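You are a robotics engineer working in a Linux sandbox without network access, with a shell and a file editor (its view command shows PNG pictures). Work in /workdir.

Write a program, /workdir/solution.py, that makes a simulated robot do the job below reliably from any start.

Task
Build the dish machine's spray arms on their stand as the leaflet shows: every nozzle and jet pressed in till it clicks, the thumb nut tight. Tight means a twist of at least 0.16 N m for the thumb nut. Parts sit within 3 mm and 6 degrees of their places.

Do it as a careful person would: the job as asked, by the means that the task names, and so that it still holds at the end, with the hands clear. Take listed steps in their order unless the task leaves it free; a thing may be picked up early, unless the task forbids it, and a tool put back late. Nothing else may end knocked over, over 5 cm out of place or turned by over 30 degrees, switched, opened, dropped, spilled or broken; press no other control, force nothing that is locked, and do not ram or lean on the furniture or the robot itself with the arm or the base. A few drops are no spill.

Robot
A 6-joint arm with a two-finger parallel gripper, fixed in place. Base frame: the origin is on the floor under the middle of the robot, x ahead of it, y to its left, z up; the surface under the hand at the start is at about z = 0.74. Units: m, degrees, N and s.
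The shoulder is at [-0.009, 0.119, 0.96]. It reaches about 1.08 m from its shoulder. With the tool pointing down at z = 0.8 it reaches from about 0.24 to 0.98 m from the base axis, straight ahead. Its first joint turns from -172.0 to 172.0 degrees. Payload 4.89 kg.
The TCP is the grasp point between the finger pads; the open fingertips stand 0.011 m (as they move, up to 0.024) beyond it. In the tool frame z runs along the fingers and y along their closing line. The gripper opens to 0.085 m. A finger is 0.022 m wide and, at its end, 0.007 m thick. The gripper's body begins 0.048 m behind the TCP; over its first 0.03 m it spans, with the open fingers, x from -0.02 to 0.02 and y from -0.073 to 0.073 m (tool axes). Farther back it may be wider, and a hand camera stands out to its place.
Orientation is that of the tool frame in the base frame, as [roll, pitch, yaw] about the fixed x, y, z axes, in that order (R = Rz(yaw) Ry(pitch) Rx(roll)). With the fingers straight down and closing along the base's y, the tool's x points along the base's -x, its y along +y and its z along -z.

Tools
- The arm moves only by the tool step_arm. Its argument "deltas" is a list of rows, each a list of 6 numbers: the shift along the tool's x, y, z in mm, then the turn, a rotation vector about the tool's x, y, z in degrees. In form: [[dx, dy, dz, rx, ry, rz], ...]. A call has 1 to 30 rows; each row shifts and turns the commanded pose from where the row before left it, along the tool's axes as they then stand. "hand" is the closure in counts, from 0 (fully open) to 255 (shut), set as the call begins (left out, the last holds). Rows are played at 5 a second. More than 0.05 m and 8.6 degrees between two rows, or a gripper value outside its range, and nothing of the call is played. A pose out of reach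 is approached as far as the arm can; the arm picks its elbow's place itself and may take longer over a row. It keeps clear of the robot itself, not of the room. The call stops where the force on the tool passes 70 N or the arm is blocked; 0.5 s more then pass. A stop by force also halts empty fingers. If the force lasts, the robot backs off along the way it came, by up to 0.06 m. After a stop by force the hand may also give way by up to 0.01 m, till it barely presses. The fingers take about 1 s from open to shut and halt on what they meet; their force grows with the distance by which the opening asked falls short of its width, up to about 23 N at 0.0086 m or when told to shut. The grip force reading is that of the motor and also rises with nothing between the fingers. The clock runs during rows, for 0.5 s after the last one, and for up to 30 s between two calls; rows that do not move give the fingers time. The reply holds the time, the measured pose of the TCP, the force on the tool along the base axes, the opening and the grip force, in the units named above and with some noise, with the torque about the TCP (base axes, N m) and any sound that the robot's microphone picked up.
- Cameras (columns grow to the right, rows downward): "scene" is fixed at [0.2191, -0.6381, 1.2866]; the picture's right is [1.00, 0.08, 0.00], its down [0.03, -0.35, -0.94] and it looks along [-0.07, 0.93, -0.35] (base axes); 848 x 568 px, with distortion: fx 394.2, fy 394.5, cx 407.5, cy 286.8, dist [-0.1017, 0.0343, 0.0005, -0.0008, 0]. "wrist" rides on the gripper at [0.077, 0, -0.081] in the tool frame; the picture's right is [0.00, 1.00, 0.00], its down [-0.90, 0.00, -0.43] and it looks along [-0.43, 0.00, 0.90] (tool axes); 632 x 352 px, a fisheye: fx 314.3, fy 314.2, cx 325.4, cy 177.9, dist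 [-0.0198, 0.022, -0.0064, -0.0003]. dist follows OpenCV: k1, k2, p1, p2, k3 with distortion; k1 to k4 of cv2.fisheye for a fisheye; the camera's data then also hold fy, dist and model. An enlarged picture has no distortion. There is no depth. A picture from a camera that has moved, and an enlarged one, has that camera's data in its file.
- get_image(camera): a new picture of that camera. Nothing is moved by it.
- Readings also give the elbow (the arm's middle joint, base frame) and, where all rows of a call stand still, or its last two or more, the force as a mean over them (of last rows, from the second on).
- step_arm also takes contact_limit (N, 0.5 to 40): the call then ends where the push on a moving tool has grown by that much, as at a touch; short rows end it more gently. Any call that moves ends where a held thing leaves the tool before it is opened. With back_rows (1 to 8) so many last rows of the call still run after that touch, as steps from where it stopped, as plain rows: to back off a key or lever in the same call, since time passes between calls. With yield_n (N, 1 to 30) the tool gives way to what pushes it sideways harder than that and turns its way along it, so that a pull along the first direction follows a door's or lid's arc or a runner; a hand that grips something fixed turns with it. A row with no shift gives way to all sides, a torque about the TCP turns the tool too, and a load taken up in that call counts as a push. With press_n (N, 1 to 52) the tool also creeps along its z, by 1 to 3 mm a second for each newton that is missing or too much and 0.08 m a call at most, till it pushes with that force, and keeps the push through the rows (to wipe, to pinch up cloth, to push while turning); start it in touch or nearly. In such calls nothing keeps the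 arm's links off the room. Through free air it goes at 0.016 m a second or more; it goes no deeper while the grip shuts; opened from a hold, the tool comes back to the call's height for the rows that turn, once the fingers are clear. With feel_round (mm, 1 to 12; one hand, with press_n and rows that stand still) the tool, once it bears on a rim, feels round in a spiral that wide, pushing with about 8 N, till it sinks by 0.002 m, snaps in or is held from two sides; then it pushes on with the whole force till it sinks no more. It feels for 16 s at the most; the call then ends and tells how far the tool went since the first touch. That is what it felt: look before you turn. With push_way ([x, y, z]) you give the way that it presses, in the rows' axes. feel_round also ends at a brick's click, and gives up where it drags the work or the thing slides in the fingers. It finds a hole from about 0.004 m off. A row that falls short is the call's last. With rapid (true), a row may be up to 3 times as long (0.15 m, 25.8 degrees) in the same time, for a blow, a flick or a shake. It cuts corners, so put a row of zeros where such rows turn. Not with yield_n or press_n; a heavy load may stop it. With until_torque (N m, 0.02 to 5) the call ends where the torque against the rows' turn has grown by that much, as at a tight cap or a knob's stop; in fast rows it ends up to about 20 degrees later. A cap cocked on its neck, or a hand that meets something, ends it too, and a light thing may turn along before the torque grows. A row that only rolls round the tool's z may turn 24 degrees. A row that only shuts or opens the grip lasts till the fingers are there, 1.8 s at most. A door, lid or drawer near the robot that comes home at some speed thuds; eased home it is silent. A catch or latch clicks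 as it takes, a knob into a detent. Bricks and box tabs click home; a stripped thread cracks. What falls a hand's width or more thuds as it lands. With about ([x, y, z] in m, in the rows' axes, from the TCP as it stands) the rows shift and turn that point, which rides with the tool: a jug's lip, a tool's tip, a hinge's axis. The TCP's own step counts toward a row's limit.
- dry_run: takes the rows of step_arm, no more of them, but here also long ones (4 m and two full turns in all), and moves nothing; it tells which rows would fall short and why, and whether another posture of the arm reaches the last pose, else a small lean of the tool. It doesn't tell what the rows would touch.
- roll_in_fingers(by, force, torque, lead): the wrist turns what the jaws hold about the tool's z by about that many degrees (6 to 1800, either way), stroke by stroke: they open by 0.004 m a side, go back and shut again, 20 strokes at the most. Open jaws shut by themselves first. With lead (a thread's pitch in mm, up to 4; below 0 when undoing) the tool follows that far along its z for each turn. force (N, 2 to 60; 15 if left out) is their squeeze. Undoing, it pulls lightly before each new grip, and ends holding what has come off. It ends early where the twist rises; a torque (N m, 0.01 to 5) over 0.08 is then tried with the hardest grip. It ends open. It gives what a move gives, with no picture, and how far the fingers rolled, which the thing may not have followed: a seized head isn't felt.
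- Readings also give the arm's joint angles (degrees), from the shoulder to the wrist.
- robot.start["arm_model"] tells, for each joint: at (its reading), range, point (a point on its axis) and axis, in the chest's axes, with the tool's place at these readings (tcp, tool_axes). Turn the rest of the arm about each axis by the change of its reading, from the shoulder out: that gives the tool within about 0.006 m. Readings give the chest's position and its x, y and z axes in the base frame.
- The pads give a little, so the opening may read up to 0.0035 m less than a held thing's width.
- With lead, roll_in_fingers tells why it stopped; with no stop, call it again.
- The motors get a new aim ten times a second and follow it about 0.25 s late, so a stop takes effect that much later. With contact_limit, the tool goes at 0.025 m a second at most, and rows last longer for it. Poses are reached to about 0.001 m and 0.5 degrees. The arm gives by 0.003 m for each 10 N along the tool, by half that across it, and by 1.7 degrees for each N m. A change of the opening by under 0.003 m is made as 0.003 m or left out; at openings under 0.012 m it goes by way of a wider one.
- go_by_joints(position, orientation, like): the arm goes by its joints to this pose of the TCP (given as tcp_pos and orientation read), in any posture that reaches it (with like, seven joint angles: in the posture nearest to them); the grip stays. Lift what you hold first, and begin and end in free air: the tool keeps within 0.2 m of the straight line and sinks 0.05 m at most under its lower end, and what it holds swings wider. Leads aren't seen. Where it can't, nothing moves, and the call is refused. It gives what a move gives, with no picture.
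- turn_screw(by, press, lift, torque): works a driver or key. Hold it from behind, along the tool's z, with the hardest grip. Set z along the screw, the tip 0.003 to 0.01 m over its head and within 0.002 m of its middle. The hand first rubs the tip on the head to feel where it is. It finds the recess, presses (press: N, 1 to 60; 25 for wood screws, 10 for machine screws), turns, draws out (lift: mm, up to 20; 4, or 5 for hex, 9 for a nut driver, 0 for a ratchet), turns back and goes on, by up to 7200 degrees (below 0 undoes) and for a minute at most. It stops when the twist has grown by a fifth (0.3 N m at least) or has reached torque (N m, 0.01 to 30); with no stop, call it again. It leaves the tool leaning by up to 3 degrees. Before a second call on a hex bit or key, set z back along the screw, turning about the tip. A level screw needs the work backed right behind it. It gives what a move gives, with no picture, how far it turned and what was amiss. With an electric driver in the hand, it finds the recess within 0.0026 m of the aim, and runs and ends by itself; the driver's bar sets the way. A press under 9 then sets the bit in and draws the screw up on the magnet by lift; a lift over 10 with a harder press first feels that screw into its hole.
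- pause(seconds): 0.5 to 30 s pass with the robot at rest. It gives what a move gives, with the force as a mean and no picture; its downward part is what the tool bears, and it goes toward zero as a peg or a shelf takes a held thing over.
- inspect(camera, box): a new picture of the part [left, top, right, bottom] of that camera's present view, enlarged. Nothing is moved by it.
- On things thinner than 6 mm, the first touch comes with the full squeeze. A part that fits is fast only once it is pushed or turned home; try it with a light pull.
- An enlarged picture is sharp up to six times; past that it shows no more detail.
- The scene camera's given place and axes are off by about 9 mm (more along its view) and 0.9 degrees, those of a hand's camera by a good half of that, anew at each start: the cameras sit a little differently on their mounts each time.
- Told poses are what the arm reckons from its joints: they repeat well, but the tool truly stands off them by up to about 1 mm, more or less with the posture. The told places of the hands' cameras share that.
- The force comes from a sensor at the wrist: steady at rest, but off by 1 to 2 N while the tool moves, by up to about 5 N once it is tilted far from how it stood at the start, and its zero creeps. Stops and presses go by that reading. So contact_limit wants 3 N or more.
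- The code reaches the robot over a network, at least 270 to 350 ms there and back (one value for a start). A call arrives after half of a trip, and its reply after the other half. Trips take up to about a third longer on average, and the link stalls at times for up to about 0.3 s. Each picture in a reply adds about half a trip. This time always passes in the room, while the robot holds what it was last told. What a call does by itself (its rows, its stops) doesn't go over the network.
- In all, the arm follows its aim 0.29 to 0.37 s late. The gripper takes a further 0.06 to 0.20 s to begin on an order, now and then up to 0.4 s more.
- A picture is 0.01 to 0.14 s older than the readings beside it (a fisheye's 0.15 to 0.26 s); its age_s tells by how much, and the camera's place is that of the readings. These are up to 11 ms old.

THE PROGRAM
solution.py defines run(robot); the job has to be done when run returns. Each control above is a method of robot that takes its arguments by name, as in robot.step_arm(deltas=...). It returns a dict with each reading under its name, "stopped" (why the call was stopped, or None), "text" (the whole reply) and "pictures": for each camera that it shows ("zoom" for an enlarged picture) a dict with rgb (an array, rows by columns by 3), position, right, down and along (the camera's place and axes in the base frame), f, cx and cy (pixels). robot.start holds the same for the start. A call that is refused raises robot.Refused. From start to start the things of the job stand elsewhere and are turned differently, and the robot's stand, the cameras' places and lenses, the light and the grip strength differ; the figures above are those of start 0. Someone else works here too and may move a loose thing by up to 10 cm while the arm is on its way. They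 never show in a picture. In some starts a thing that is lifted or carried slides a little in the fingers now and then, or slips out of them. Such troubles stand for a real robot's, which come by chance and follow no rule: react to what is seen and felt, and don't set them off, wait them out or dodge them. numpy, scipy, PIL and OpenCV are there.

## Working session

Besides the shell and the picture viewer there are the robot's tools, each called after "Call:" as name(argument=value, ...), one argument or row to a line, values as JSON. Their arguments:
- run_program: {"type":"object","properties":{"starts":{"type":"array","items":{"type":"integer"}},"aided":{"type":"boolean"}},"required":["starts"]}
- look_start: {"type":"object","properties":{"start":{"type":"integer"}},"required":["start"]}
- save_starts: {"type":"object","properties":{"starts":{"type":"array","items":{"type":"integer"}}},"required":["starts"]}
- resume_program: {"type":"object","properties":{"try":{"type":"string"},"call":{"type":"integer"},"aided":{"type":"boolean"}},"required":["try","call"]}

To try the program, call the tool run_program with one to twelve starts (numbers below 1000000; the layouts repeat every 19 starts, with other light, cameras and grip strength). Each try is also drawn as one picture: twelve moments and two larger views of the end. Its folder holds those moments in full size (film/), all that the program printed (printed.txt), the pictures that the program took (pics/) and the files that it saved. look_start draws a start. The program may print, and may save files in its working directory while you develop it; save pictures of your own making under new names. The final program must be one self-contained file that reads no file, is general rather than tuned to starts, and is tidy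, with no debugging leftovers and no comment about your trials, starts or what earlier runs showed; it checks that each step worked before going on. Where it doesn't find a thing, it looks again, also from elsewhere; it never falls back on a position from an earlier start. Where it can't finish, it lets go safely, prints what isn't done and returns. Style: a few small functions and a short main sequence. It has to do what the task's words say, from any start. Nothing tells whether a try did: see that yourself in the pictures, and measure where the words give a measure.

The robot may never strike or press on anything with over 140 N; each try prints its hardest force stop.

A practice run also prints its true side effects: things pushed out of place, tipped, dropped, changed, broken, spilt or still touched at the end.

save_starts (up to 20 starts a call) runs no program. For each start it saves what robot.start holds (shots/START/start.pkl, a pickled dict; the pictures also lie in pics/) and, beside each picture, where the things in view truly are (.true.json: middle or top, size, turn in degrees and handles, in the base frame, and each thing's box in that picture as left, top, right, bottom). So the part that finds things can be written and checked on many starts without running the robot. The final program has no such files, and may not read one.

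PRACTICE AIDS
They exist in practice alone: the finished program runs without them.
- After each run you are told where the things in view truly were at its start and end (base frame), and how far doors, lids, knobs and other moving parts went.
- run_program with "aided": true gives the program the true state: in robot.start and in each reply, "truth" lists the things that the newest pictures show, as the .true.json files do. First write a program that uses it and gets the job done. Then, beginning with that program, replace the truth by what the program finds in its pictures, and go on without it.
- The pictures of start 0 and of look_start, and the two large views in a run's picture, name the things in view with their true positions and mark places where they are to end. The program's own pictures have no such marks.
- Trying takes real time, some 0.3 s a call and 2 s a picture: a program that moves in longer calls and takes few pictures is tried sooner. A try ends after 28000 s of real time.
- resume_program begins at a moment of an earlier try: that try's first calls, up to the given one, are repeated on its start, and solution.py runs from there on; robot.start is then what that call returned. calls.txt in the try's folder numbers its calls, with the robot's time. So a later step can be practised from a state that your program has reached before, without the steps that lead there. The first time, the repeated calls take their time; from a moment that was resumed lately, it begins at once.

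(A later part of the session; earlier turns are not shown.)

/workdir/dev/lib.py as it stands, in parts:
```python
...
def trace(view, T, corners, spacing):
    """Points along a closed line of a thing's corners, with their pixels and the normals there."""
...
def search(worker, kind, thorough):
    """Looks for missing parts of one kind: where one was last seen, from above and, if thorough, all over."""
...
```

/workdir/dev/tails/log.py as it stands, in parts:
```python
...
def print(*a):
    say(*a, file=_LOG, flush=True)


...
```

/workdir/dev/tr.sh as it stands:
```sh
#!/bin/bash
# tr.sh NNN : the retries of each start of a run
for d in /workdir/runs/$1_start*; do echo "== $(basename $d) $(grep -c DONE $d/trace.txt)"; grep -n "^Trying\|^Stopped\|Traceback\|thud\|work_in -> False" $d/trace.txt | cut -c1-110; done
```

Call:
run_program(
  starts=[52,57,58,59,60,61,62,63,64,65,66,67],
)

```text
start 52: the program ran to its end; ended at 1544 s after 531 calls; force stops 0; side effects: none; picture: runs/030_start52/film.png
truly, at the start (base frame, m): wash arm middle [0.378, 0.577, 0.751], turned -149.0 degrees; rinse arm middle [0.259, 0.676, 0.748], turned -136.0 degrees; thrust bearing middle [0.601, 0.469, 0.752], turned 136.0 degrees; spacer sleeve middle [0.605, 0.247, 0.757], turned -93.0 degrees; top washer middle [0.433, 0.278, 0.744], turned 52.0 degrees; wash nozzle middle [0.721, 0.275, 0.75], turned -171.0 degrees; wash nozzle middle [0.66, 0.398, 0.75], turned 112.0 degrees; wash nozzle middle [0.727, 0.19, 0.758], turned 105.0 degrees; wash nozzle middle [0.892, 0.152, 0.75], turned 57.0 degrees; wash nozzle middle [0.582, 0.122, 0.75], turned -77.0 degrees; wash nozzle middle [0.695, -0.009, 0.75], turned 32.0 degrees; rinse jet middle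 [0.644, 0.009, 0.748], turned -139.0 degrees; rinse jet middle [0.555, 0.273, 0.748], turned 33.0 degrees; rinse jet middle [0.739, 0.383, 0.748], turned 65.0 degrees; rinse jet middle [0.61, 0.331, 0.754], turned 133.0 degrees; thumb nut middle [0.957, 0.351, 0.749], turned -159.0 degrees
truly, at the end (base frame, m): wash arm middle [0.545, 0.403, 0.781], turned 135.0 degrees; rinse arm middle [0.545, 0.404, 0.834], turned -135.0 degrees; spacer sleeve middle [0.545, 0.403, 0.809], turned -87.0 degrees; top washer middle [0.545, 0.403, 0.847], turned 48.0 degrees; wash nozzle middle [0.644, 0.304, 0.795], turned -151.0 degrees; wash nozzle middle [0.446, 0.503, 0.795], turned -124.0 degrees; wash nozzle middle [0.612, 0.336, 0.795], turned 75.0 degrees; wash nozzle middle [0.478, 0.471, 0.795], turned 77.0 degrees; wash nozzle middle [0.51, 0.439, 0.795], turned 175.0 degrees; wash nozzle middle [0.58, 0.368, 0.795], turned -2.0 degrees; rinse jet middle [0.583, 0.442, 0.846], turned -35.0 degrees; rinse jet middle [0.476, 0.336, 0.846], turned -16.0 degrees; rinse jet middle [0.613, 0.471, 0.846], turned -30.0 degrees; rinse jet middle [0.506, 0.366, 0.846], turned -12.0 degrees; thumb nut middle [0.544, 0.403, 0.861], turned -165.0 degrees
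done 16 troubles 0 | The spray arms are built.

start 57: the program ran to its end; ended at 1599 s after 566 calls; force stops 0; side effects: none; picture: runs/030_start57/film.png
truly, at the start (base frame, m): wash arm middle [0.582, 0.525, 0.751], turned -16.0 degrees; rinse arm middle [0.269, 0.591, 0.748], turned -135.0 degrees; thrust bearing middle [0.547, 0.293, 0.748], turned 2.0 degrees; spacer sleeve middle [0.813, 0.435, 0.757], turned 3.0 degrees; top washer middle [0.587, 0.135, 0.744], turned -27.0 degrees; wash nozzle middle [0.742, 0.285, 0.75], turned 115.0 degrees; wash nozzle middle [0.788, -0.045, 0.75], turned 56.0 degrees; wash nozzle middle [0.83, 0.009, 0.75], turned 51.0 degrees; wash nozzle middle [0.903, 0.276, 0.75], turned -95.0 degrees; wash nozzle middle [0.64, 0.152, 0.75], turned -23.0 degrees; wash nozzle middle [0.756, 0.245, 0.75], turned -70.0 degrees; rinse jet middle [0.723, 0.031, 0.756], turned 62.0 degrees; rinse jet middle [0.704, 0.355, 0.748], turned -150.0 degrees; rinse jet middle [0.849, 0.082, 0.756], turned 56.0 degrees; rinse jet middle [0.812, 0.133, 0.756], turned -140.0 degrees; thumb nut middle [0.919, 0.017, 0.749], turned -94.0 degrees
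truly, at the end (base frame, m): wash arm middle [0.58, 0.367, 0.781], turned -45.0 degrees; rinse arm middle [0.579, 0.368, 0.834], turned -135.0 degrees; spacer sleeve middle [0.58, 0.367, 0.809], turned -2.0 degrees; top washer middle [0.58, 0.367, 0.847], turned -55.0 degrees; wash nozzle middle [0.481, 0.466, 0.795], turned 17.0 degrees; wash nozzle middle [0.615, 0.332, 0.795], turned -15.0 degrees; wash nozzle middle [0.545, 0.402, 0.795], turned 105.0 degrees; wash nozzle middle [0.679, 0.268, 0.795], turned 54.0 degrees; wash nozzle middle [0.513, 0.434, 0.795], turned 75.0 degrees; wash nozzle middle [0.647, 0.3, 0.795], turned -13.0 degrees; rinse jet middle [0.541, 0.33, 0.846], turned -18.0 degrees; rinse jet middle [0.617, 0.406, 0.846], turned 88.0 degrees; rinse jet middle [0.647, 0.436, 0.846], turned -31.0 degrees; rinse jet middle [0.511, 0.3, 0.846], turned -61.0 degrees; thumb nut middle [0.58, 0.368, 0.861], turned -89.0 degrees
done 16 troubles 1 | The spray arms are built.

start 58: the program ran to its end; ended at 1544 s after 527 calls; force stops 0; side effects: none; picture: runs/030_start58/film.png
truly, at the start (base frame, m): wash arm middle [0.481, 0.458, 0.751], turned 158.0 degrees; rinse arm middle [0.293, 0.664, 0.748], turned -138.0 degrees; thrust bearing middle [0.716, 0.273, 0.745], turned -102.0 degrees; spacer sleeve middle [0.972, 0.051, 0.757], turned -133.0 degrees; top washer middle [0.59, 0.191, 0.744], turned -7.0 degrees; wash nozzle middle [0.784, -0.011, 0.758], turned 39.0 degrees; wash nozzle middle [1.004, 0.084, 0.75], turned -74.0 degrees; wash nozzle middle [0.603, 0.274, 0.758], turned -165.0 degrees; wash nozzle middle [0.644, 0.108, 0.75], turned 75.0 degrees; wash nozzle middle [0.627, -0.042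, 0.75], turned -174.0 degrees; wash nozzle middle [0.79, -0.121, 0.75], turned 69.0 degrees; rinse jet middle [0.704, -0.068, 0.748], turned 173.0 degrees; rinse jet middle [0.745, -0.095, 0.748], turned 154.0 degrees; rinse jet middle [0.653, 0.149, 0.748], turned 161.0 degrees; rinse jet middle [0.717, 0.132, 0.748], turned 70.0 degrees; thumb nut middle [0.569, 0.074, 0.749], turned -7.0 degrees
truly, at the end (base frame, m): wash arm middle [0.58, 0.298, 0.781], turned 135.0 degrees; rinse arm middle [0.58, 0.297, 0.834], turned -135.0 degrees; thrust bearing middle [0.579, 0.297, 0.765], turned -105.0 degrees; spacer sleeve middle [0.579, 0.297, 0.809], turned -126.0 degrees; top washer middle [0.58, 0.298, 0.847], turned -2.0 degrees; wash nozzle middle [0.512, 0.365, 0.795], turned 92.0 degrees; wash nozzle middle [0.678, 0.199, 0.795], turned -41.0 degrees; wash nozzle middle [0.544, 0.333, 0.795], turned 103.0 degrees; wash nozzle middle [0.615, 0.262, 0.796], turned 1.0 degrees; wash nozzle middle [0.481, 0.397, 0.795], turned -118.0 degrees; wash nozzle middle [0.647, 0.231, 0.795], turned 0.0 degrees; rinse jet middle [0.513, 0.229, 0.846], turned 179.0 degrees; rinse jet middle [0.648, 0.366, 0.846], turned -1.0 degrees; rinse jet middle [0.618, 0.336, 0.846], turned -17.0 degrees; rinse jet middle [0.543, 0.259, 0.846], turned -179.0 degrees; thumb nut middle [0.58, 0.297, 0.861], turned 1.0 degrees
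done 16 troubles 0 | The spray arms are built.

start 59: the program ran to its end; ended at 1605 s after 564 calls; force stops 0; side effects: none; picture: runs/030_start59/film.png
truly, at the start (base frame, m): wash arm middle [0.445, 0.454, 0.751], turned -21.0 degrees; rinse arm middle [0.222, 0.583, 0.748], turned 70.0 degrees; thrust bearing middle [0.548, 0.039, 0.745], turned 5.0 degrees; spacer sleeve middle [0.838, -0.109, 0.753], turned -138.0 degrees; top washer middle [0.467, 0.081, 0.744], turned -61.0 degrees; wash nozzle middle [0.978, 0.06, 0.75], turned 156.0 degrees; wash nozzle middle [0.646, -0.19, 0.75], turned -157.0 degrees; wash nozzle middle [0.637, 0.072, 0.75], turned 59.0 degrees; wash nozzle middle [0.953, -0.001, 0.75], turned 153.0 degrees; wash nozzle middle [0.54, -0.087, 0.75], turned 11.0 degrees; wash nozzle middle [0.72, -0.079, 0.75], turned -88.0 degrees; rinse jet middle [0.679, 0.308, 0.748], turned 39.0 degrees; rinse jet middle [0.903, -0.028, 0.748], turned -32.0 degrees; rinse jet middle [0.585, 0.132, 0.754], turned -124.0 degrees; rinse jet middle [0.526, -0.048, 0.748], turned 109.0 degrees; thumb nut middle [0.683, -0.002, 0.757], turned 128.0 degrees
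truly, at the end (base frame, m): wash arm middle [0.509, 0.226, 0.781], turned -45.0 degrees; rinse arm middle [0.508, 0.226, 0.834], turned 45.0 degrees; thrust bearing middle [0.509, 0.227, 0.765], turned -4.0 degrees; spacer sleeve middle [0.509, 0.227, 0.809], turned -61.0 degrees; top washer middle [0.509, 0.226, 0.847], turned -99.0 degrees; wash nozzle middle [0.576, 0.159, 0.795], turned 28.0 degrees; wash nozzle middle [0.474, 0.262, 0.795], turned 161.0 degrees; wash nozzle middle [0.544, 0.191, 0.795], turned 1.0 degrees; wash nozzle middle [0.608, 0.127, 0.795], turned 122.0 degrees; wash nozzle middle [0.442, 0.294, 0.795], turned 60.0 degrees; wash nozzle middle [0.41, 0.326, 0.795], turned -133.0 degrees; rinse jet middle [0.44, 0.158, 0.846], turned -74.0 degrees; rinse jet middle [0.576, 0.294, 0.846], turned 51.0 degrees; rinse jet middle [0.47, 0.188, 0.846], turned -131.0 degrees; rinse jet middle [0.546, 0.265, 0.846], turned -1.0 degrees; thumb nut middle [0.509, 0.226, 0.861], turned 138.0 degrees
done 16 troubles 1 | The spray arms are built.

start 60: the program ran to its end; ended at 1686 s after 603 calls; force stops 0; side effects: none; picture: runs/030_start60/film.png
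truly, at the start (base frame, m): wash arm middle [0.173, 0.616, 0.751], turned 61.0 degrees; rinse arm middle [0.253, 0.418, 0.748], turned -117.0 degrees; thrust bearing middle [0.367, 0.158, 0.745], turned 7.0 degrees; spacer sleeve middle [0.493, 0.0, 0.753], turned -51.0 degrees; top washer middle [0.539, 0.287, 0.744], turned 0.0 degrees; wash nozzle middle [0.804, 0.154, 0.75], turned -1.0 degrees; wash nozzle middle [0.651, 0.259, 0.75], turned 169.0 degrees; wash nozzle middle [0.453, -0.003, 0.75], turned 155.0 degrees; wash nozzle middle [0.76, 0.095, 0.758], turned -161.0 degrees; wash nozzle middle [0.467, 0.057, 0.75], turned 179.0 degrees; wash nozzle middle [0.769, 0.219, 0.75], turned -87.0 degrees; rinse jet middle [0.701, -0.045, 0.748], turned 38.0 degrees; rinse jet middle [0.804, 0.045, 0.748], turned 170.0 degrees; rinse jet middle [0.556, 0.047, 0.756], turned -122.0 degrees; rinse jet middle [0.492, 0.1, 0.748], turned -64.0 degrees; thumb nut middle [0.573, -0.081, 0.749], turned 114.0 degrees
truly, at the end (base frame, m): wash arm middle [0.438, 0.298, 0.781], turned 135.0 degrees; rinse arm middle [0.439, 0.298, 0.834], turned -135.0 degrees; thrust bearing middle [0.438, 0.297, 0.765], turned 13.0 degrees; spacer sleeve middle [0.438, 0.298, 0.809], turned -135.0 degrees; top washer middle [0.438, 0.297, 0.847], turned 61.0 degrees; wash nozzle middle [0.537, 0.198, 0.795], turned -15.0 degrees; wash nozzle middle [0.403, 0.333, 0.795], turned 178.0 degrees; wash nozzle middle [0.505, 0.23, 0.795], turned -23.0 degrees; wash nozzle middle [0.34, 0.397, 0.795], turned 180.0 degrees; wash nozzle middle [0.371, 0.365, 0.795], turned 112.0 degrees; wash nozzle middle [0.474, 0.262, 0.795], turned -158.0 degrees; rinse jet middle [0.4, 0.26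, 0.846], turned -44.0 degrees; rinse jet middle [0.506, 0.366, 0.846], turned 79.0 degrees; rinse jet middle [0.371, 0.23, 0.846], turned -15.0 degrees; rinse jet middle [0.477, 0.336, 0.846], turned -29.0 degrees; thumb nut middle [0.438, 0.297, 0.861], turned 120.0 degrees
done 16 troubles 1 | The spray arms are built.

start 61: the program ran to its end; ended at 1495 s after 487 calls; force stops 0; side effects: none; picture: runs/030_start61/film.png
truly, at the start (base frame, m): wash arm middle [0.332, 0.485, 0.751], turned 45.0 degrees; rinse arm middle [0.204, 0.607, 0.748], turned 92.0 degrees; thrust bearing middle [0.407, 0.209, 0.752], turned 74.0 degrees; spacer sleeve middle [0.668, 0.277, 0.757], turned -87.0 degrees; top washer middle [0.562, -0.085, 0.744], turned -67.0 degrees; wash nozzle middle [0.627, -0.031, 0.758], turned -14.0 degrees; wash nozzle middle [0.559, 0.285, 0.75], turned 167.0 degrees; wash nozzle middle [0.753, 0.217, 0.753], turned 57.0 degrees; wash nozzle middle [0.41, 0.057, 0.75], turned 1.0 degrees; wash nozzle middle [0.819, 0.191, 0.75], turned 24.0 degrees; wash nozzle middle [0.664, -0.006, 0.758], turned -85.0 degrees; rinse jet middle [0.484, 0.349, 0.748], turned 172.0 degrees; rinse jet middle [0.675, 0.205, 0.748], turned -95.0 degrees; rinse jet middle [0.842, 0.113, 0.748], turned -115.0 degrees; rinse jet middle [0.494, -0.014, 0.748], turned -179.0 degrees; thumb nut middle [0.736, -0.1, 0.749], turned -130.0 degrees
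truly, at the end (base frame, m): wash arm middle [0.473, 0.261, 0.781], turned 135.0 degrees; rinse arm middle [0.474, 0.261, 0.834], turned 45.0 degrees; spacer sleeve middle [0.474, 0.261, 0.809], turned -93.0 degrees; top washer middle [0.474, 0.261, 0.847], turned -31.0 degrees; wash nozzle middle [0.438, 0.297, 0.795], turned 111.0 degrees; wash nozzle middle [0.54, 0.194, 0.795], turned -32.0 degrees; wash nozzle middle [0.375, 0.36, 0.795], turned 95.0 degrees; wash nozzle middle [0.572, 0.162, 0.795], turned 75.0 degrees; wash nozzle middle [0.509, 0.226, 0.795], turned -1.0 degrees; wash nozzle middle [0.406, 0.329, 0.795], turned 164.0 degrees; rinse jet middle [0.436, 0.223, 0.846], turned -49.0 degrees; rinse jet middle [0.512, 0.299, 0.846], turned -39.0 degrees; rinse jet middle [0.406, 0.193, 0.846], turned -75.0 degrees; rinse jet middle [0.542, 0.329, 0.846], turned -48.0 degrees; thumb nut middle [0.474, 0.262, 0.861], turned -132.0 degrees
done 16 troubles 0 | The spray arms are built.

start 62: the program ran to its end; ended at 1715 s after 657 calls; force stops 0; side effects: none; picture: runs/030_start62/film.png
truly, at the start (base frame, m): wash arm middle [0.482, 0.457, 0.751], turned 46.0 degrees; rinse arm middle [0.307, 0.493, 0.748], turned -101.0 degrees; thrust bearing middle [0.87, -0.108, 0.745], turned 145.0 degrees; spacer sleeve middle [0.768, 0.3, 0.757], turned 154.0 degrees; top washer middle [1.017, 0.026, 0.744], turned -27.0 degrees; wash nozzle middle [0.607, 0.23, 0.758], turned 149.0 degrees; wash nozzle middle [0.68, 0.151, 0.75], turned 134.0 degrees; wash nozzle middle [0.704, 0.221, 0.75], turned 153.0 degrees; wash nozzle middle [0.624, 0.289, 0.758], turned -44.0 degrees; wash nozzle middle [0.786, 0.146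, 0.75], turned 142.0 degrees; wash nozzle middle [0.718, -0.068, 0.75], turned -146.0 degrees; rinse jet middle [0.692, 0.098, 0.748], turned 67.0 degrees; rinse jet middle [0.714, 0.065, 0.748], turned 135.0 degrees; rinse jet middle [0.783, -0.08, 0.756], turned -45.0 degrees; rinse jet middle [0.75, -0.11, 0.748], turned -103.0 degrees; thumb nut middle [0.848, 0.237, 0.749], turned 134.0 degrees
truly, at the end (base frame, m): wash arm middle [0.615, 0.262, 0.781], turned 135.0 degrees; rinse arm middle [0.614, 0.262, 0.834], turned -135.0 degrees; thrust bearing middle [0.615, 0.261, 0.765], turned 152.0 degrees; spacer sleeve middle [0.615, 0.262, 0.809], turned 159.0 degrees; top washer middle [0.615, 0.262, 0.847], turned -10.0 degrees; wash nozzle middle [0.651, 0.227, 0.796], turned 0.0 degrees; wash nozzle middle [0.683, 0.195, 0.796], turned -47.0 degrees; wash nozzle middle [0.548, 0.329, 0.796], turned 92.0 degrees; wash nozzle middle [0.516, 0.361, 0.795], turned -91.0 degrees; wash nozzle middle [0.58, 0.297, 0.796], turned -178.0 degrees; wash nozzle middle [0.714, 0.163, 0.795], turned -129.0 degrees; rinse jet middle [0.652, 0.3, 0.846], turned -31.0 degrees; rinse jet middle [0.576, 0.223, 0.846], turned 150.0 degrees; rinse jet middle [0.546, 0.194, 0.846], turned -45.0 degrees; rinse jet middle [0.682, 0.33, 0.846], turned -67.0 degrees; thumb nut middle [0.615, 0.262, 0.861], turned 121.0 degrees
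done 16 troubles 0 | The spray arms are built.

start 63: the program ran to its end; ended at 1601 s after 532 calls; force stops 0; side effects: none; picture: runs/030_start63/film.png
truly, at the start (base frame, m): wash arm middle [0.562, 0.218, 0.751], turned -63.0 degrees; rinse arm middle [0.583, -0.015, 0.748], turned -178.0 degrees; thrust bearing middle [0.742, -0.25, 0.745], turned 7.0 degrees; spacer sleeve middle [0.536, -0.389, 0.757], turned -150.0 degrees; top washer middle [0.595, -0.321, 0.75], turned -86.0 degrees; wash nozzle middle [0.607, -0.149, 0.75], turned -96.0 degrees; wash nozzle middle [0.532, -0.514, 0.758], turned 68.0 degrees; wash nozzle middle [0.506, -0.621, 0.75], turned -123.0 degrees; wash nozzle middle [0.662, -0.24, 0.75], turned -3.0 degrees; wash nozzle middle [0.703, -0.639, 0.75], turned 20.0 degrees; wash nozzle middle [0.503, -0.237, 0.75], turned -44.0 degrees; rinse jet middle [0.598, -0.545, 0.756], turned 63.0 degrees; rinse jet middle [0.461, -0.236, 0.748], turned 113.0 degrees; rinse jet middle [0.773, -0.454, 0.748], turned -58.0 degrees; rinse jet middle [0.385, -0.592, 0.748], turned 68.0 degrees; thumb nut middle [0.646, -0.654, 0.749], turned -90.0 degrees
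truly, at the end (base frame, m): wash arm middle [0.57, -0.199, 0.781], turned -90.0 degrees; rinse arm middle [0.57, -0.199, 0.834], turned -180.0 degrees; spacer sleeve middle [0.57, -0.2, 0.809], turned -144.0 degrees; top washer middle [0.57, -0.2, 0.847], turned -3.0 degrees; wash nozzle middle [0.57, -0.294, 0.795], turned -94.0 degrees; wash nozzle middle [0.57, -0.249, 0.795], turned -42.0 degrees; wash nozzle middle [0.569, -0.059, 0.795], turned -15.0 degrees; wash nozzle middle [0.57, -0.339, 0.795], turned -92.0 degrees; wash nozzle middle [0.57, -0.149, 0.795], turned 48.0 degrees; wash nozzle middle [0.569, -0.104, 0.796], turned 150.0 degrees; rinse jet middle [0.474, -0.2, 0.846], turned -60.0 degrees; rinse jet middle [0.666, -0.199, 0.846], turned 128.0 degrees; rinse jet middle [0.624, -0.199, 0.846], turned -75.0 degrees; rinse jet middle [0.516, -0.199, 0.846], turned -83.0 degrees; thumb nut middle [0.57, -0.2, 0.861], turned -90.0 degrees
done 16 troubles 1 | The spray arms are built.

start 64: the program ran to its end; ended at 1523 s after 516 calls; force stops 0; side effects: none; picture: runs/030_start64/film.png
truly, at the start (base frame, m): wash arm middle [0.322, 0.208, 0.751], turned 124.0 degrees; rinse arm middle [0.283, 0.516, 0.748], turned 100.0 degrees; thrust bearing middle [0.454, 0.035, 0.745], turned 115.0 degrees; spacer sleeve middle [0.658, 0.207, 0.757], turned -19.0 degrees; top washer middle [0.712, 0.123, 0.744], turned 108.0 degrees; wash nozzle middle [0.83, 0.001, 0.758], turned -80.0 degrees; wash nozzle middle [0.774, 0.226, 0.75], turned -180.0 degrees; wash nozzle middle [0.62, 0.131, 0.756], turned 124.0 degrees; wash nozzle middle [0.679, 0.03, 0.75], turned -128.0 degrees; wash nozzle middle [0.568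, -0.094, 0.75], turned 140.0 degrees; wash nozzle middle [0.566, 0.004, 0.75], turned -140.0 degrees; rinse jet middle [0.735, 0.212, 0.748], turned 1.0 degrees; rinse jet middle [0.864, 0.113, 0.749], turned 11.0 degrees; rinse jet middle [0.585, 0.064, 0.748], turned 57.0 degrees; rinse jet middle [0.833, -0.138, 0.748], turned -71.0 degrees; thumb nut middle [0.739, -0.232, 0.749], turned 108.0 degrees
truly, at the end (base frame, m): wash arm middle [0.544, 0.191, 0.781], turned 135.0 degrees; rinse arm middle [0.544, 0.192, 0.834], turned 45.0 degrees; spacer sleeve middle [0.544, 0.191, 0.809], turned -22.0 degrees; top washer middle [0.545, 0.191, 0.847], turned 110.0 degrees; wash nozzle middle [0.445, 0.29, 0.795], turned 89.0 degrees; wash nozzle middle [0.643, 0.092, 0.795], turned 0.0 degrees; wash nozzle middle [0.509, 0.226, 0.796], turned 90.0 degrees; wash nozzle middle [0.477, 0.258, 0.795], turned 165.0 degrees; wash nozzle middle [0.611, 0.124, 0.795], turned 16.0 degrees; wash nozzle middle [0.58, 0.155, 0.795], turned -4.0 degrees; rinse jet middle [0.477, 0.124, 0.846], turned -16.0 degrees; rinse jet middle [0.612, 0.26, 0.846], turned 30.0 degrees; rinse jet middle [0.583, 0.23, 0.846], turned 5.0 degrees; rinse jet middle [0.506, 0.154, 0.846], turned -54.0 degrees; thumb nut middle [0.544, 0.191, 0.861], turned 104.0 degrees
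done 16 troubles 0 | The spray arms are built.

start 65: the program ran to its end; ended at 1739 s after 575 calls; force stops 0; side effects: none; picture: runs/030_start65/film.png
truly, at the start (base frame, m): wash arm middle [0.434, 0.435, 0.751], turned -178.0 degrees; rinse arm middle [0.286, 0.656, 0.748], turned 83.0 degrees; thrust bearing middle [0.593, 0.029, 0.745], turned 136.0 degrees; spacer sleeve middle [0.528, 0.059, 0.757], turned -167.0 degrees; top washer middle [0.691, 0.397, 0.744], turned -96.0 degrees; wash nozzle middle [0.724, -0.131, 0.75], turned 73.0 degrees; wash nozzle middle [0.717, 0.341, 0.75], turned -26.0 degrees; wash nozzle middle [0.801, -0.103, 0.75], turned 157.0 degrees; wash nozzle middle [0.465, 0.141, 0.75], turned 1.0 degrees; wash nozzle middle [0.749, 0.159, 0.75], turned -175.0 degrees; wash nozzle middle [0.641, -0.107, 0.75], turned 95.0 degrees; rinse jet middle [0.518, 0.141, 0.748], turned 31.0 degrees; rinse jet middle [0.55, 0.125, 0.748], turned -150.0 degrees; rinse jet middle [0.588, -0.039, 0.748], turned 13.0 degrees; rinse jet middle [0.639, 0.104, 0.748], turned 0.0 degrees; thumb nut middle [0.811, 0.237, 0.749], turned 169.0 degrees
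truly, at the end (base frame, m): wash arm middle [0.544, 0.262, 0.781], turned 135.0 degrees; rinse arm middle [0.544, 0.262, 0.834], turned 45.0 degrees; thrust bearing middle [0.544, 0.262, 0.765], turned 139.0 degrees; spacer sleeve middle [0.544, 0.262, 0.809], turned -161.0 degrees; top washer middle [0.544, 0.261, 0.847], turned -99.0 degrees; wash nozzle middle [0.579, 0.226, 0.796], turned -26.0 degrees; wash nozzle middle [0.611, 0.194, 0.795], turned -15.0 degrees; wash nozzle middle [0.477, 0.329, 0.795], turned -13.0 degrees; wash nozzle middle [0.445, 0.361, 0.795], turned 66.0 degrees; wash nozzle middle [0.642, 0.163, 0.796], turned 75.0 degrees; wash nozzle middle [0.508, 0.297, 0.795], turned 98.0 degrees; rinse jet middle [0.582, 0.3, 0.846], turned -17.0 degrees; rinse jet middle [0.476, 0.194, 0.846], turned 150.0 degrees; rinse jet middle [0.505, 0.223, 0.846], turned -23.0 degrees; rinse jet middle [0.611, 0.33, 0.846], turned 75.0 degrees; thumb nut middle [0.544, 0.262, 0.861], turned 153.0 degrees
done 16 troubles 3 | The spray arms are built.

start 66: the program ran to its end; ended at 1754 s after 625 calls; force stops 0; side effects: none; picture: runs/030_start66/film.png
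truly, at the start (base frame, m): wash arm middle [0.439, 0.364, 0.751], turned 68.0 degrees; rinse arm middle [0.367, 0.538, 0.748], turned -140.0 degrees; thrust bearing middle [0.956, 0.087, 0.745], turned -150.0 degrees; spacer sleeve middle [0.602, 0.065, 0.757], turned 65.0 degrees; top washer middle [0.695, 0.24, 0.744], turned 156.0 degrees; wash nozzle middle [0.714, 0.323, 0.75], turned 20.0 degrees; wash nozzle middle [0.778, -0.167, 0.75], turned -26.0 degrees; wash nozzle middle [0.657, -0.102, 0.75], turned 165.0 degrees; wash nozzle middle [0.622, 0.13, 0.75], turned -148.0 degrees; wash nozzle middle [0.569, -0.046, 0.75], turned -55.0 degrees; wash nozzle middle [0.978, -0.012, 0.75], turned 76.0 degrees; rinse jet middle [0.71, 0.204, 0.748], turned 178.0 degrees; rinse jet middle [0.774, -0.031, 0.756], turned -37.0 degrees; rinse jet middle [0.948, -0.04, 0.748], turned 128.0 degrees; rinse jet middle [0.569, 0.201, 0.756], turned 175.0 degrees; thumb nut middle [0.434, 0.131, 0.749], turned 166.0 degrees
truly, at the end (base frame, m): wash arm middle [0.58, 0.226, 0.781], turned 135.0 degrees; rinse arm middle [0.579, 0.227, 0.834], turned -135.0 degrees; spacer sleeve middle [0.58, 0.227, 0.809], turned 71.0 degrees; top washer middle [0.58, 0.226, 0.847], turned -128.0 degrees; wash nozzle middle [0.481, 0.325, 0.796], turned 84.0 degrees; wash nozzle middle [0.545, 0.262, 0.796], turned 91.0 degrees; wash nozzle middle [0.68, 0.128, 0.795], turned 164.0 degrees; wash nozzle middle [0.616, 0.191, 0.795], turned -107.0 degrees; wash nozzle middle [0.513, 0.293, 0.795], turned 77.0 degrees; wash nozzle middle [0.648, 0.159, 0.795], turned 59.0 degrees; rinse jet middle [0.512, 0.159, 0.846], turned -15.0 degrees; rinse jet middle [0.541, 0.188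, 0.846], turned 45.0 degrees; rinse jet middle [0.647, 0.295, 0.846], turned -46.0 degrees; rinse jet middle [0.617, 0.265, 0.846], turned -102.0 degrees; thumb nut middle [0.58, 0.226, 0.861], turned 165.0 degrees
done 16 troubles 2 | The spray arms are built.

start 67: the program ran to its end; ended at 1544 s after 527 calls; force stops 0; side effects: none; picture: runs/030_start67/film.png
truly, at the start (base frame, m): wash arm middle [0.796, -0.244, 0.751], turned 137.0 degrees; rinse arm middle [0.569, -0.238, 0.748], turned -175.0 degrees; thrust bearing middle [0.536, -0.58, 0.745], turned -66.0 degrees; spacer sleeve middle [0.34, -0.384, 0.757], turned -58.0 degrees; top washer middle [0.359, -0.466, 0.744], turned 71.0 degrees; wash nozzle middle [0.282, -0.767, 0.75], turned -106.0 degrees; wash nozzle middle [0.389, -0.547, 0.75], turned 24.0 degrees; wash nozzle middle [0.428, -0.403, 0.75], turned -30.0 degrees; wash nozzle middle [0.371, -0.785, 0.75], turned -75.0 degrees; wash nozzle middle [0.2, -0.458, 0.75], turned 11.0 degrees; wash nozzle middle [0.303, -0.64, 0.758], turned -80.0 degrees; rinse jet middle [0.242, -0.697, 0.748], turned 180.0 degrees; rinse jet middle [0.26, -0.487, 0.756], turned -127.0 degrees; rinse jet middle [0.143, -0.589, 0.748], turned -167.0 degrees; rinse jet middle [0.192, -0.631, 0.748], turned -135.0 degrees; thumb nut middle [0.282, -0.849, 0.749], turned -105.0 degrees
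truly, at the end (base frame, m): wash arm middle [0.544, -0.404, 0.781], turned -135.0 degrees; rinse arm middle [0.544, -0.403, 0.834], turned -45.0 degrees; spacer sleeve middle [0.544, -0.403, 0.809], turned -64.0 degrees; top washer middle [0.544, -0.403, 0.847], turned 40.0 degrees; wash nozzle middle [0.579, -0.368, 0.795], turned -2.0 degrees; wash nozzle middle [0.509, -0.439, 0.795], turned 179.0 degrees; wash nozzle middle [0.643, -0.304, 0.795], turned 179.0 degrees; wash nozzle middle [0.446, -0.503, 0.795], turned 158.0 degrees; wash nozzle middle [0.477, -0.471, 0.795], turned 136.0 degrees; wash nozzle middle [0.611, -0.336, 0.795], turned 119.0 degrees; rinse jet middle [0.476, -0.335, 0.846], turned -168.0 degrees; rinse jet middle [0.506, -0.365, 0.846], turned -134.0 degrees; rinse jet middle [0.582, -0.441, 0.846], turned -104.0 degrees; rinse jet middle [0.611, -0.471, 0.846], turned -45.0 degrees; thumb nut middle [0.544, -0.403, 0.861], turned -101.0 degrees
done 16 troubles 0 | The spray arms are built.
```

```bash
cd /workdir && cp dev/lib.py dev/good_030.py
dev/tr.sh 030; grep -n "roll_in" runs/030_start6[0-3]/trace.txt | cut -c1-330
```

```text
== 030_start52 16
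== 030_start57 16
104:     text: joints allow a turn about the tool's z of: [40.0, -310.0] | heard: thud | stopped in row 18: th
105:Trying again, as the arm did not get there (stopped in row 18: the held thing left the tool; the commanded
== 030_start58 16
== 030_start59 16
166:Trying again, as the rinse jet is not in the fingers.
== 030_start60 16
45:Trying again, as the arm did not get there (stopped in row 8: the held thing left the tool; the commanded p
== 030_start61 16
== 030_start62 16
103:[318] work_in -> False lean 60T off [1.1 0.8 8.8] enough 5.3 F [-1.   0.1  2.1]
116:[352] work_in -> False lean 60T off [-1.8 -0.9  8.8] enough 4.7 F [-1.1  0.2  2. ]
== 030_start63 16
14:Trying again, as the rinse jet is no longer there.
== 030_start64 16
== 030_start65 16
58:Trying again, as the wash nozzle is not where it was.
60:Trying again, as the wash nozzle is no longer there.
157:Trying again, as the arm did not get there (stopped in row 5: the held thing left the tool; the commanded 
== 030_start66 16
146:Trying again, as the rinse jet is not where it was.
159:Trying again, as the rinse jet is no longer there.
== 030_start67 16
runs/030_start60/trace.txt:226:  [599] roll_in_fingers n0 {'by': 1800, 'force': 15, 'torque': 0.3, 'lead': 1.5} pos [438.8 296.9 878.4] F [ 0.  -0.8  0.3] T [0.11, 0.04, 0.02] w 51.6 stop the twist at the wrist rose to the torque asked for
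runs/030_start61/trace.txt:188:  [483] roll_in_fingers n0 {'by': 1800, 'force': 15, 'torque': 0.3, 'lead': 1.5} pos [473.8 261.5 880.9] F [ 0.   0.1 -0.4] T [0.0, 0.0, -0.03] w 50.3 stop the twist at the wrist rose to the torque asked for
runs/030_start62/trace.txt:242:  [653] roll_in_fingers n0 {'by': 1800, 'force': 15, 'torque': 0.3, 'lead': 1.5} pos [615.5 260.7 881.7] F [-0.1  0.2  0.4] T [-0.04, -0.05, -0.02] w 49.5 stop the twist at the wrist rose to the torque asked for
runs/030_start63/trace.txt:198:  [528] roll_in_fingers n0 {'by': 1800, 'force': 15, 'torque': 0.3, 'lead': 1.5} pos [ 569.8 -199.8  880. ] F [ 1.  -0.1 -0.8] T [0.01, 0.16, 0.0] w 49.9 stop the twist at the wrist rose to the torque asked for
```

View /workdir/runs/030_start65/film.png

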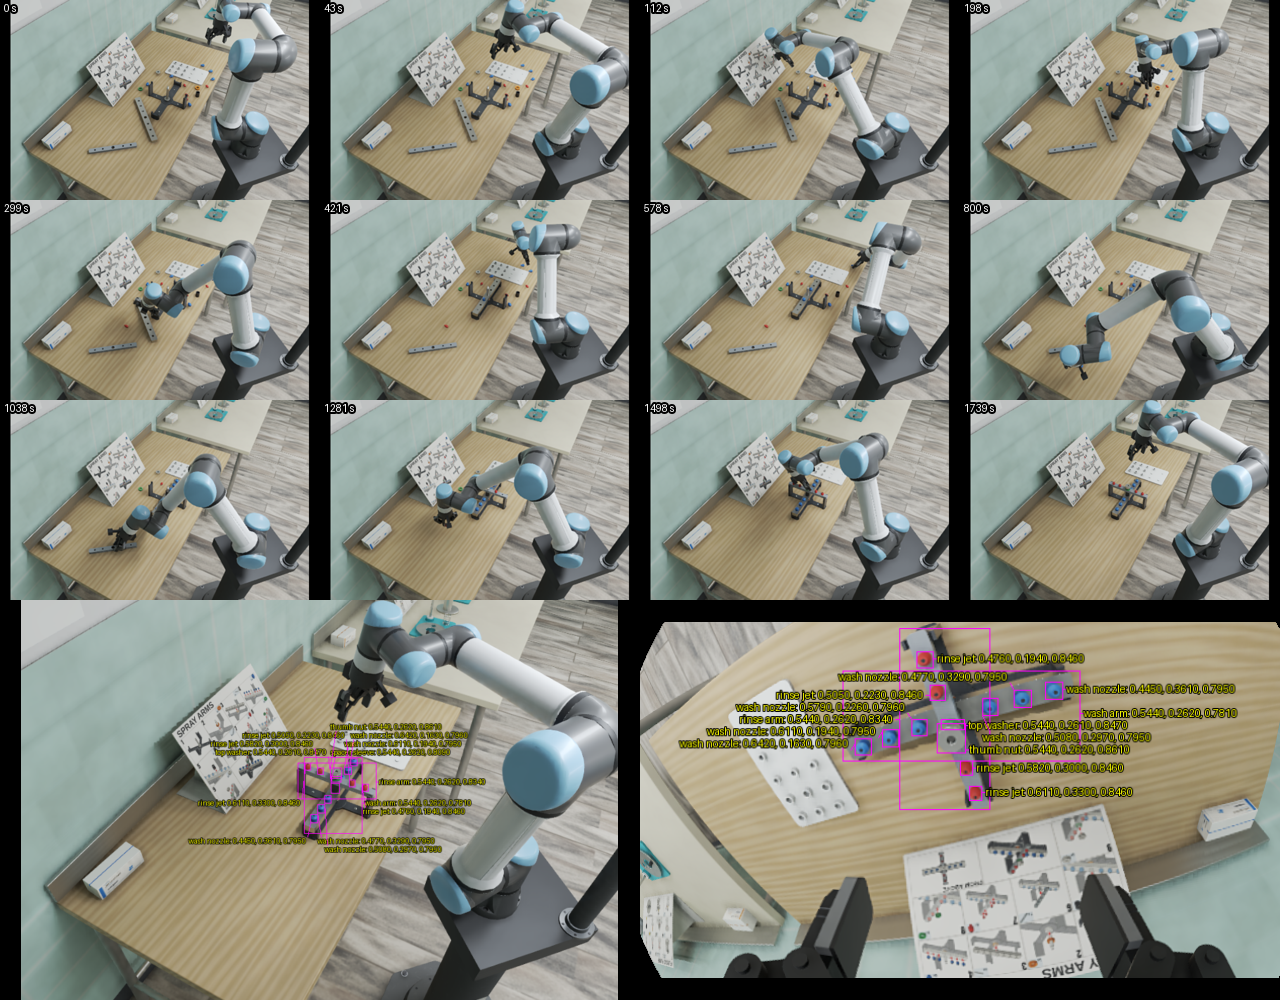

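```bash
cd /workdir && grep -h "press_home ->" runs/0{29,30}_start*/trace.txt | sed 's/.*-> //' | sort | uniq -c; grep -h "  push " runs/0{29,30}_start*/trace.txt | awk '{print $3}' | sort | uniq -c; sed -n 86,128p runs/030_start62/trace.txt | cut -c1-150; for s in 029_start50 030_start57; do grep -c "heard" runs/$s/calls.txt; done; tail -3 runs/030_start62/calls.txt | cut -c1-300
```

```text
    210 ['snap']
    210 20
[275] press_home -> ['snap']
[275] install -> DONE wash nozzle t 715 cpu 113
[279] examine -> wash nozzle [600.9 417.  751.5] tilt 92 q0.95
[279] take lean 32U cost 3.7 room 10 cover 9.0
[281] measure_again -> wash nozzle [601.  417.1 751.2] tilt 92 q0.95
[287] measure_in_hand -> mid [-3.3  0.4 21.1] slant 60.0 skew -0.7 q0.99 w20.0
[287] hole_shift -> [-1.2 -2.2 -0. ]
[290] sink -> left 6.6 at [506.2 342.9] track [ 0.1 -0.6]
[293] sink -> left 6.5 at [506.  344.3] track [0.2 0.3]
[296] sink -> left 6.4 at [504.7 343.6] track [-0.4  0.1]
[299] sink -> left 6.5 at [506.7 343.9] track [-0.4  0.1]
[302] sink -> left 6.8 at [508.1 343. ] track [ 0.8 -0. ]
[305] sink -> left 6.3 at [504.6 342.8] track [-0.5  0.3]
[308] sink -> left 6.5 at [507.1 342.6] track [0.  0.3]
[311] sink -> left 6.4 at [505.9 341.7] track [ 0.3 -0.3]
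[314] sink -> left 6.4 at [505.1 344.7] track [ 0.  -0.1]
[317] sink -> left 6.7 at [506.8 345.1] track [-0.   0.1]
[318] work_in -> False lean 60T off [1.1 0.8 8.8] enough 5.3 F [-1.   0.1  2.1]
[321] measure_in_hand -> mid [-2.8  0.4 20.8] slant 60.0 skew -0.7 q0.99 w20.0
[321] hole_shift -> [-1.2 -2.1 -0. ]
[324] sink -> left 6.2 at [506.2 343.6] track [ 0.1 -0.1]
[327] sink -> left 6.3 at [505.2 344.1] track [-0.2 -0.3]
[330] sink -> left 6.2 at [506.1 345.4] track [-0.3  0.7]
[333] sink -> left 6.3 at [506.6 344.6] track [-0.3  0.2]
[336] sink -> left 6.2 at [505.5 342.1] track [-0.1 -0.6]
[339] sink -> left 6.3 at [507.  343.4] track [-0.1  0.5]
[342] sink -> left 6.5 at [506.9 341.9] track [ 0.3 -0.5]
[345] sink -> left 6.2 at [505.7 343.2] track [0.6 0. ]
[348] sink -> left 6.6 at [504.1 343.8] track [-0.5  0.6]
[351] sink -> left 6.3 at [507.6 344. ] track [-0.  -0.2]
[352] work_in -> False lean 60T off [-1.8 -0.9  8.8] enough 4.7 F [-1.1  0.2  2. ]
[355] measure_in_hand -> mid [-2.6  0.3 20.6] slant 60.1 skew -0.6 q0.99 w20.0
[355] hole_shift -> [-1.  -2.2 -0. ]
[358] sink -> left 6.3 at [506.7 343.3] track [ 0.3 -0.3]
[361] sink -> left 6.3 at [505.6 344.9] track [-0.3  0.8]
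[364] sink -> left 6.4 at [505.4 342.9] track [-0.2 -0.7]
[367] sink -> left 6.4 at [506.5 344.3] track [-0.1 -0. ]
[371] sink -> left 2.4 at [507.7 344.4] track [0.1 0.6]
[371] work_in -> True lean 60T off [1.3 0.8 2.4] enough 4.5 F [-1.  -0.1  5.8]
[375] height_over_seat -> wash nozzle 5.6
[378]   push 20 {} moved [ 0.4  0.1 -3. ] z 832.8 F [-2.9 -0.2 21.3] 
[379] press_home -> ['snap']
[379] install -> DONE wash nozzle t 891 cpu 119
0
0
655 1711.2 s step_arm
656 1711.5 s inspect
657 1715.1 s step_arm
```

```bash
cd /workdir; cat > /tmp/st2.py <<'E'
import re,glob,sys,numpy as np,collections
np.set_printoptions(precision=1,suppress=True)
n=collections.defaultdict(list); rows=[]
for f in sorted(sum((glob.glob(f'/workdir/runs/{r}_*/trace.txt') for r in sys.argv[1:]),[])):
    sinks=[];kind=None;hs=None
    for l in open(f):
        m=re.search(r'examine -> ([a-z ]+) \[',l)
        if m: kind=m.group(1)
        m=re.search(r'hole_shift -> \[(.*)\]',l)
        if m: hs=np.array(m.group(1).split(),float)
        m=re.search(r'sink -> left (\S+) at \[(.*?)\]',l)
        if m: sinks.append((float(m.group(1)),np.array(m.group(2).split(),float)))
        m=re.search(r'work_in -> (\w+) lean (\d+\w) off \[(.*?)\]',l)
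        if m:
            n[kind].append(len(sinks) if m.group(1)=='True' else 99)
            if kind in('wash nozzle','rinse jet') and m.group(1)=='True' and len(sinks)>2:
                off=np.array(m.group(3).split(),float)[:2]
                print(f.split('/')[-2],kind,m.group(2),len(sinks),'off',off,'shift',hs[:2],'nearest miss %.1f'%min(np.linalg.norm(s[1]-sinks[-1][1]) for s in sinks[:-1]), [s[0] for s in sinks])
            sinks=[]
for k,v in n.items(): print(k,sorted(collections.Counter(v).items()))
E
python3 /tmp/st2.py 029 030 | cut -c1-190
```

```text
029_start42 wash nozzle 60T 3 off [-0.9  0.2] shift [-0.2 -0.2] nearest miss 1.1 [6.2, 6.2, 2.4]
029_start56 wash nozzle 60T 3 off [-1.2 -0.4] shift [-1.5  0.2] nearest miss 1.1 [5.8, 5.9, 2.0]
029_start56 wash nozzle 60T 3 off [0.7 1.4] shift [-1.4 -1.4] nearest miss 1.6 [6.6, 6.8, 2.9]
029_start56 rinse jet 67U 4 off [-0.3 -0.5] shift [-0. -0.] nearest miss 0.5 [5.4, 5.8, 6.2, 0.6]
030_start57 wash nozzle 68T 4 off [-0.2  0.9] shift [ 0.1 -0. ] nearest miss 0.8 [8.8, 8.8, 8.8, 4.1]
030_start58 rinse jet 67T 3 off [ 1.  -0.5] shift [ 0.9 -0. ] nearest miss 1.2 [5.9, 6.2, -0.2]
030_start62 wash nozzle 60T 5 off [1.3 0.8] shift [-1.  -2.2] nearest miss 1.2 [6.3, 6.3, 6.4, 6.4, 2.4]
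030_start62 rinse jet 68T 9 off [0.8 0.6] shift [-0.3  0. ] nearest miss 0.6 [5.7, 4.9, 4.2, 3.7, 4.8, 4.2, 4.0, 4.8, 0.1]
030_start65 wash nozzle 60T 3 off [ 1.4 -0.9] shift [ 0.5 -0.6] nearest miss 1.7 [8.6, 8.6, 3.8]
030_start66 wash nozzle 68T 7 off [-1.4  0.4] shift [ 0.2 -1.1] nearest miss 1.1 [6.8, 6.9, 6.2, 6.9, 7.0, 6.3, 2.5]
030_start67 rinse jet 68T 3 off [-0.5 -0.8] shift [-0.3  0.2] nearest miss 1.0 [4.7, 5.6, 0.6]
thrust bearing [(1, 18), (2, 2), (3, 1)]
wash arm [(1, 14), (2, 4), (6, 1), (9, 1), (10, 1)]
wash nozzle [(1, 105), (2, 14), (3, 4), (4, 1), (5, 1), (7, 1), (99, 7)]
spacer sleeve [(1, 18), (2, 2), (4, 1)]
rinse arm [(1, 20), (3, 1)]
rinse jet [(1, 73), (2, 7), (3, 2), (4, 1), (9, 1)]
top washer [(1, 20), (2, 1)]
thumb nut [(1, 20), (6, 1)]
```

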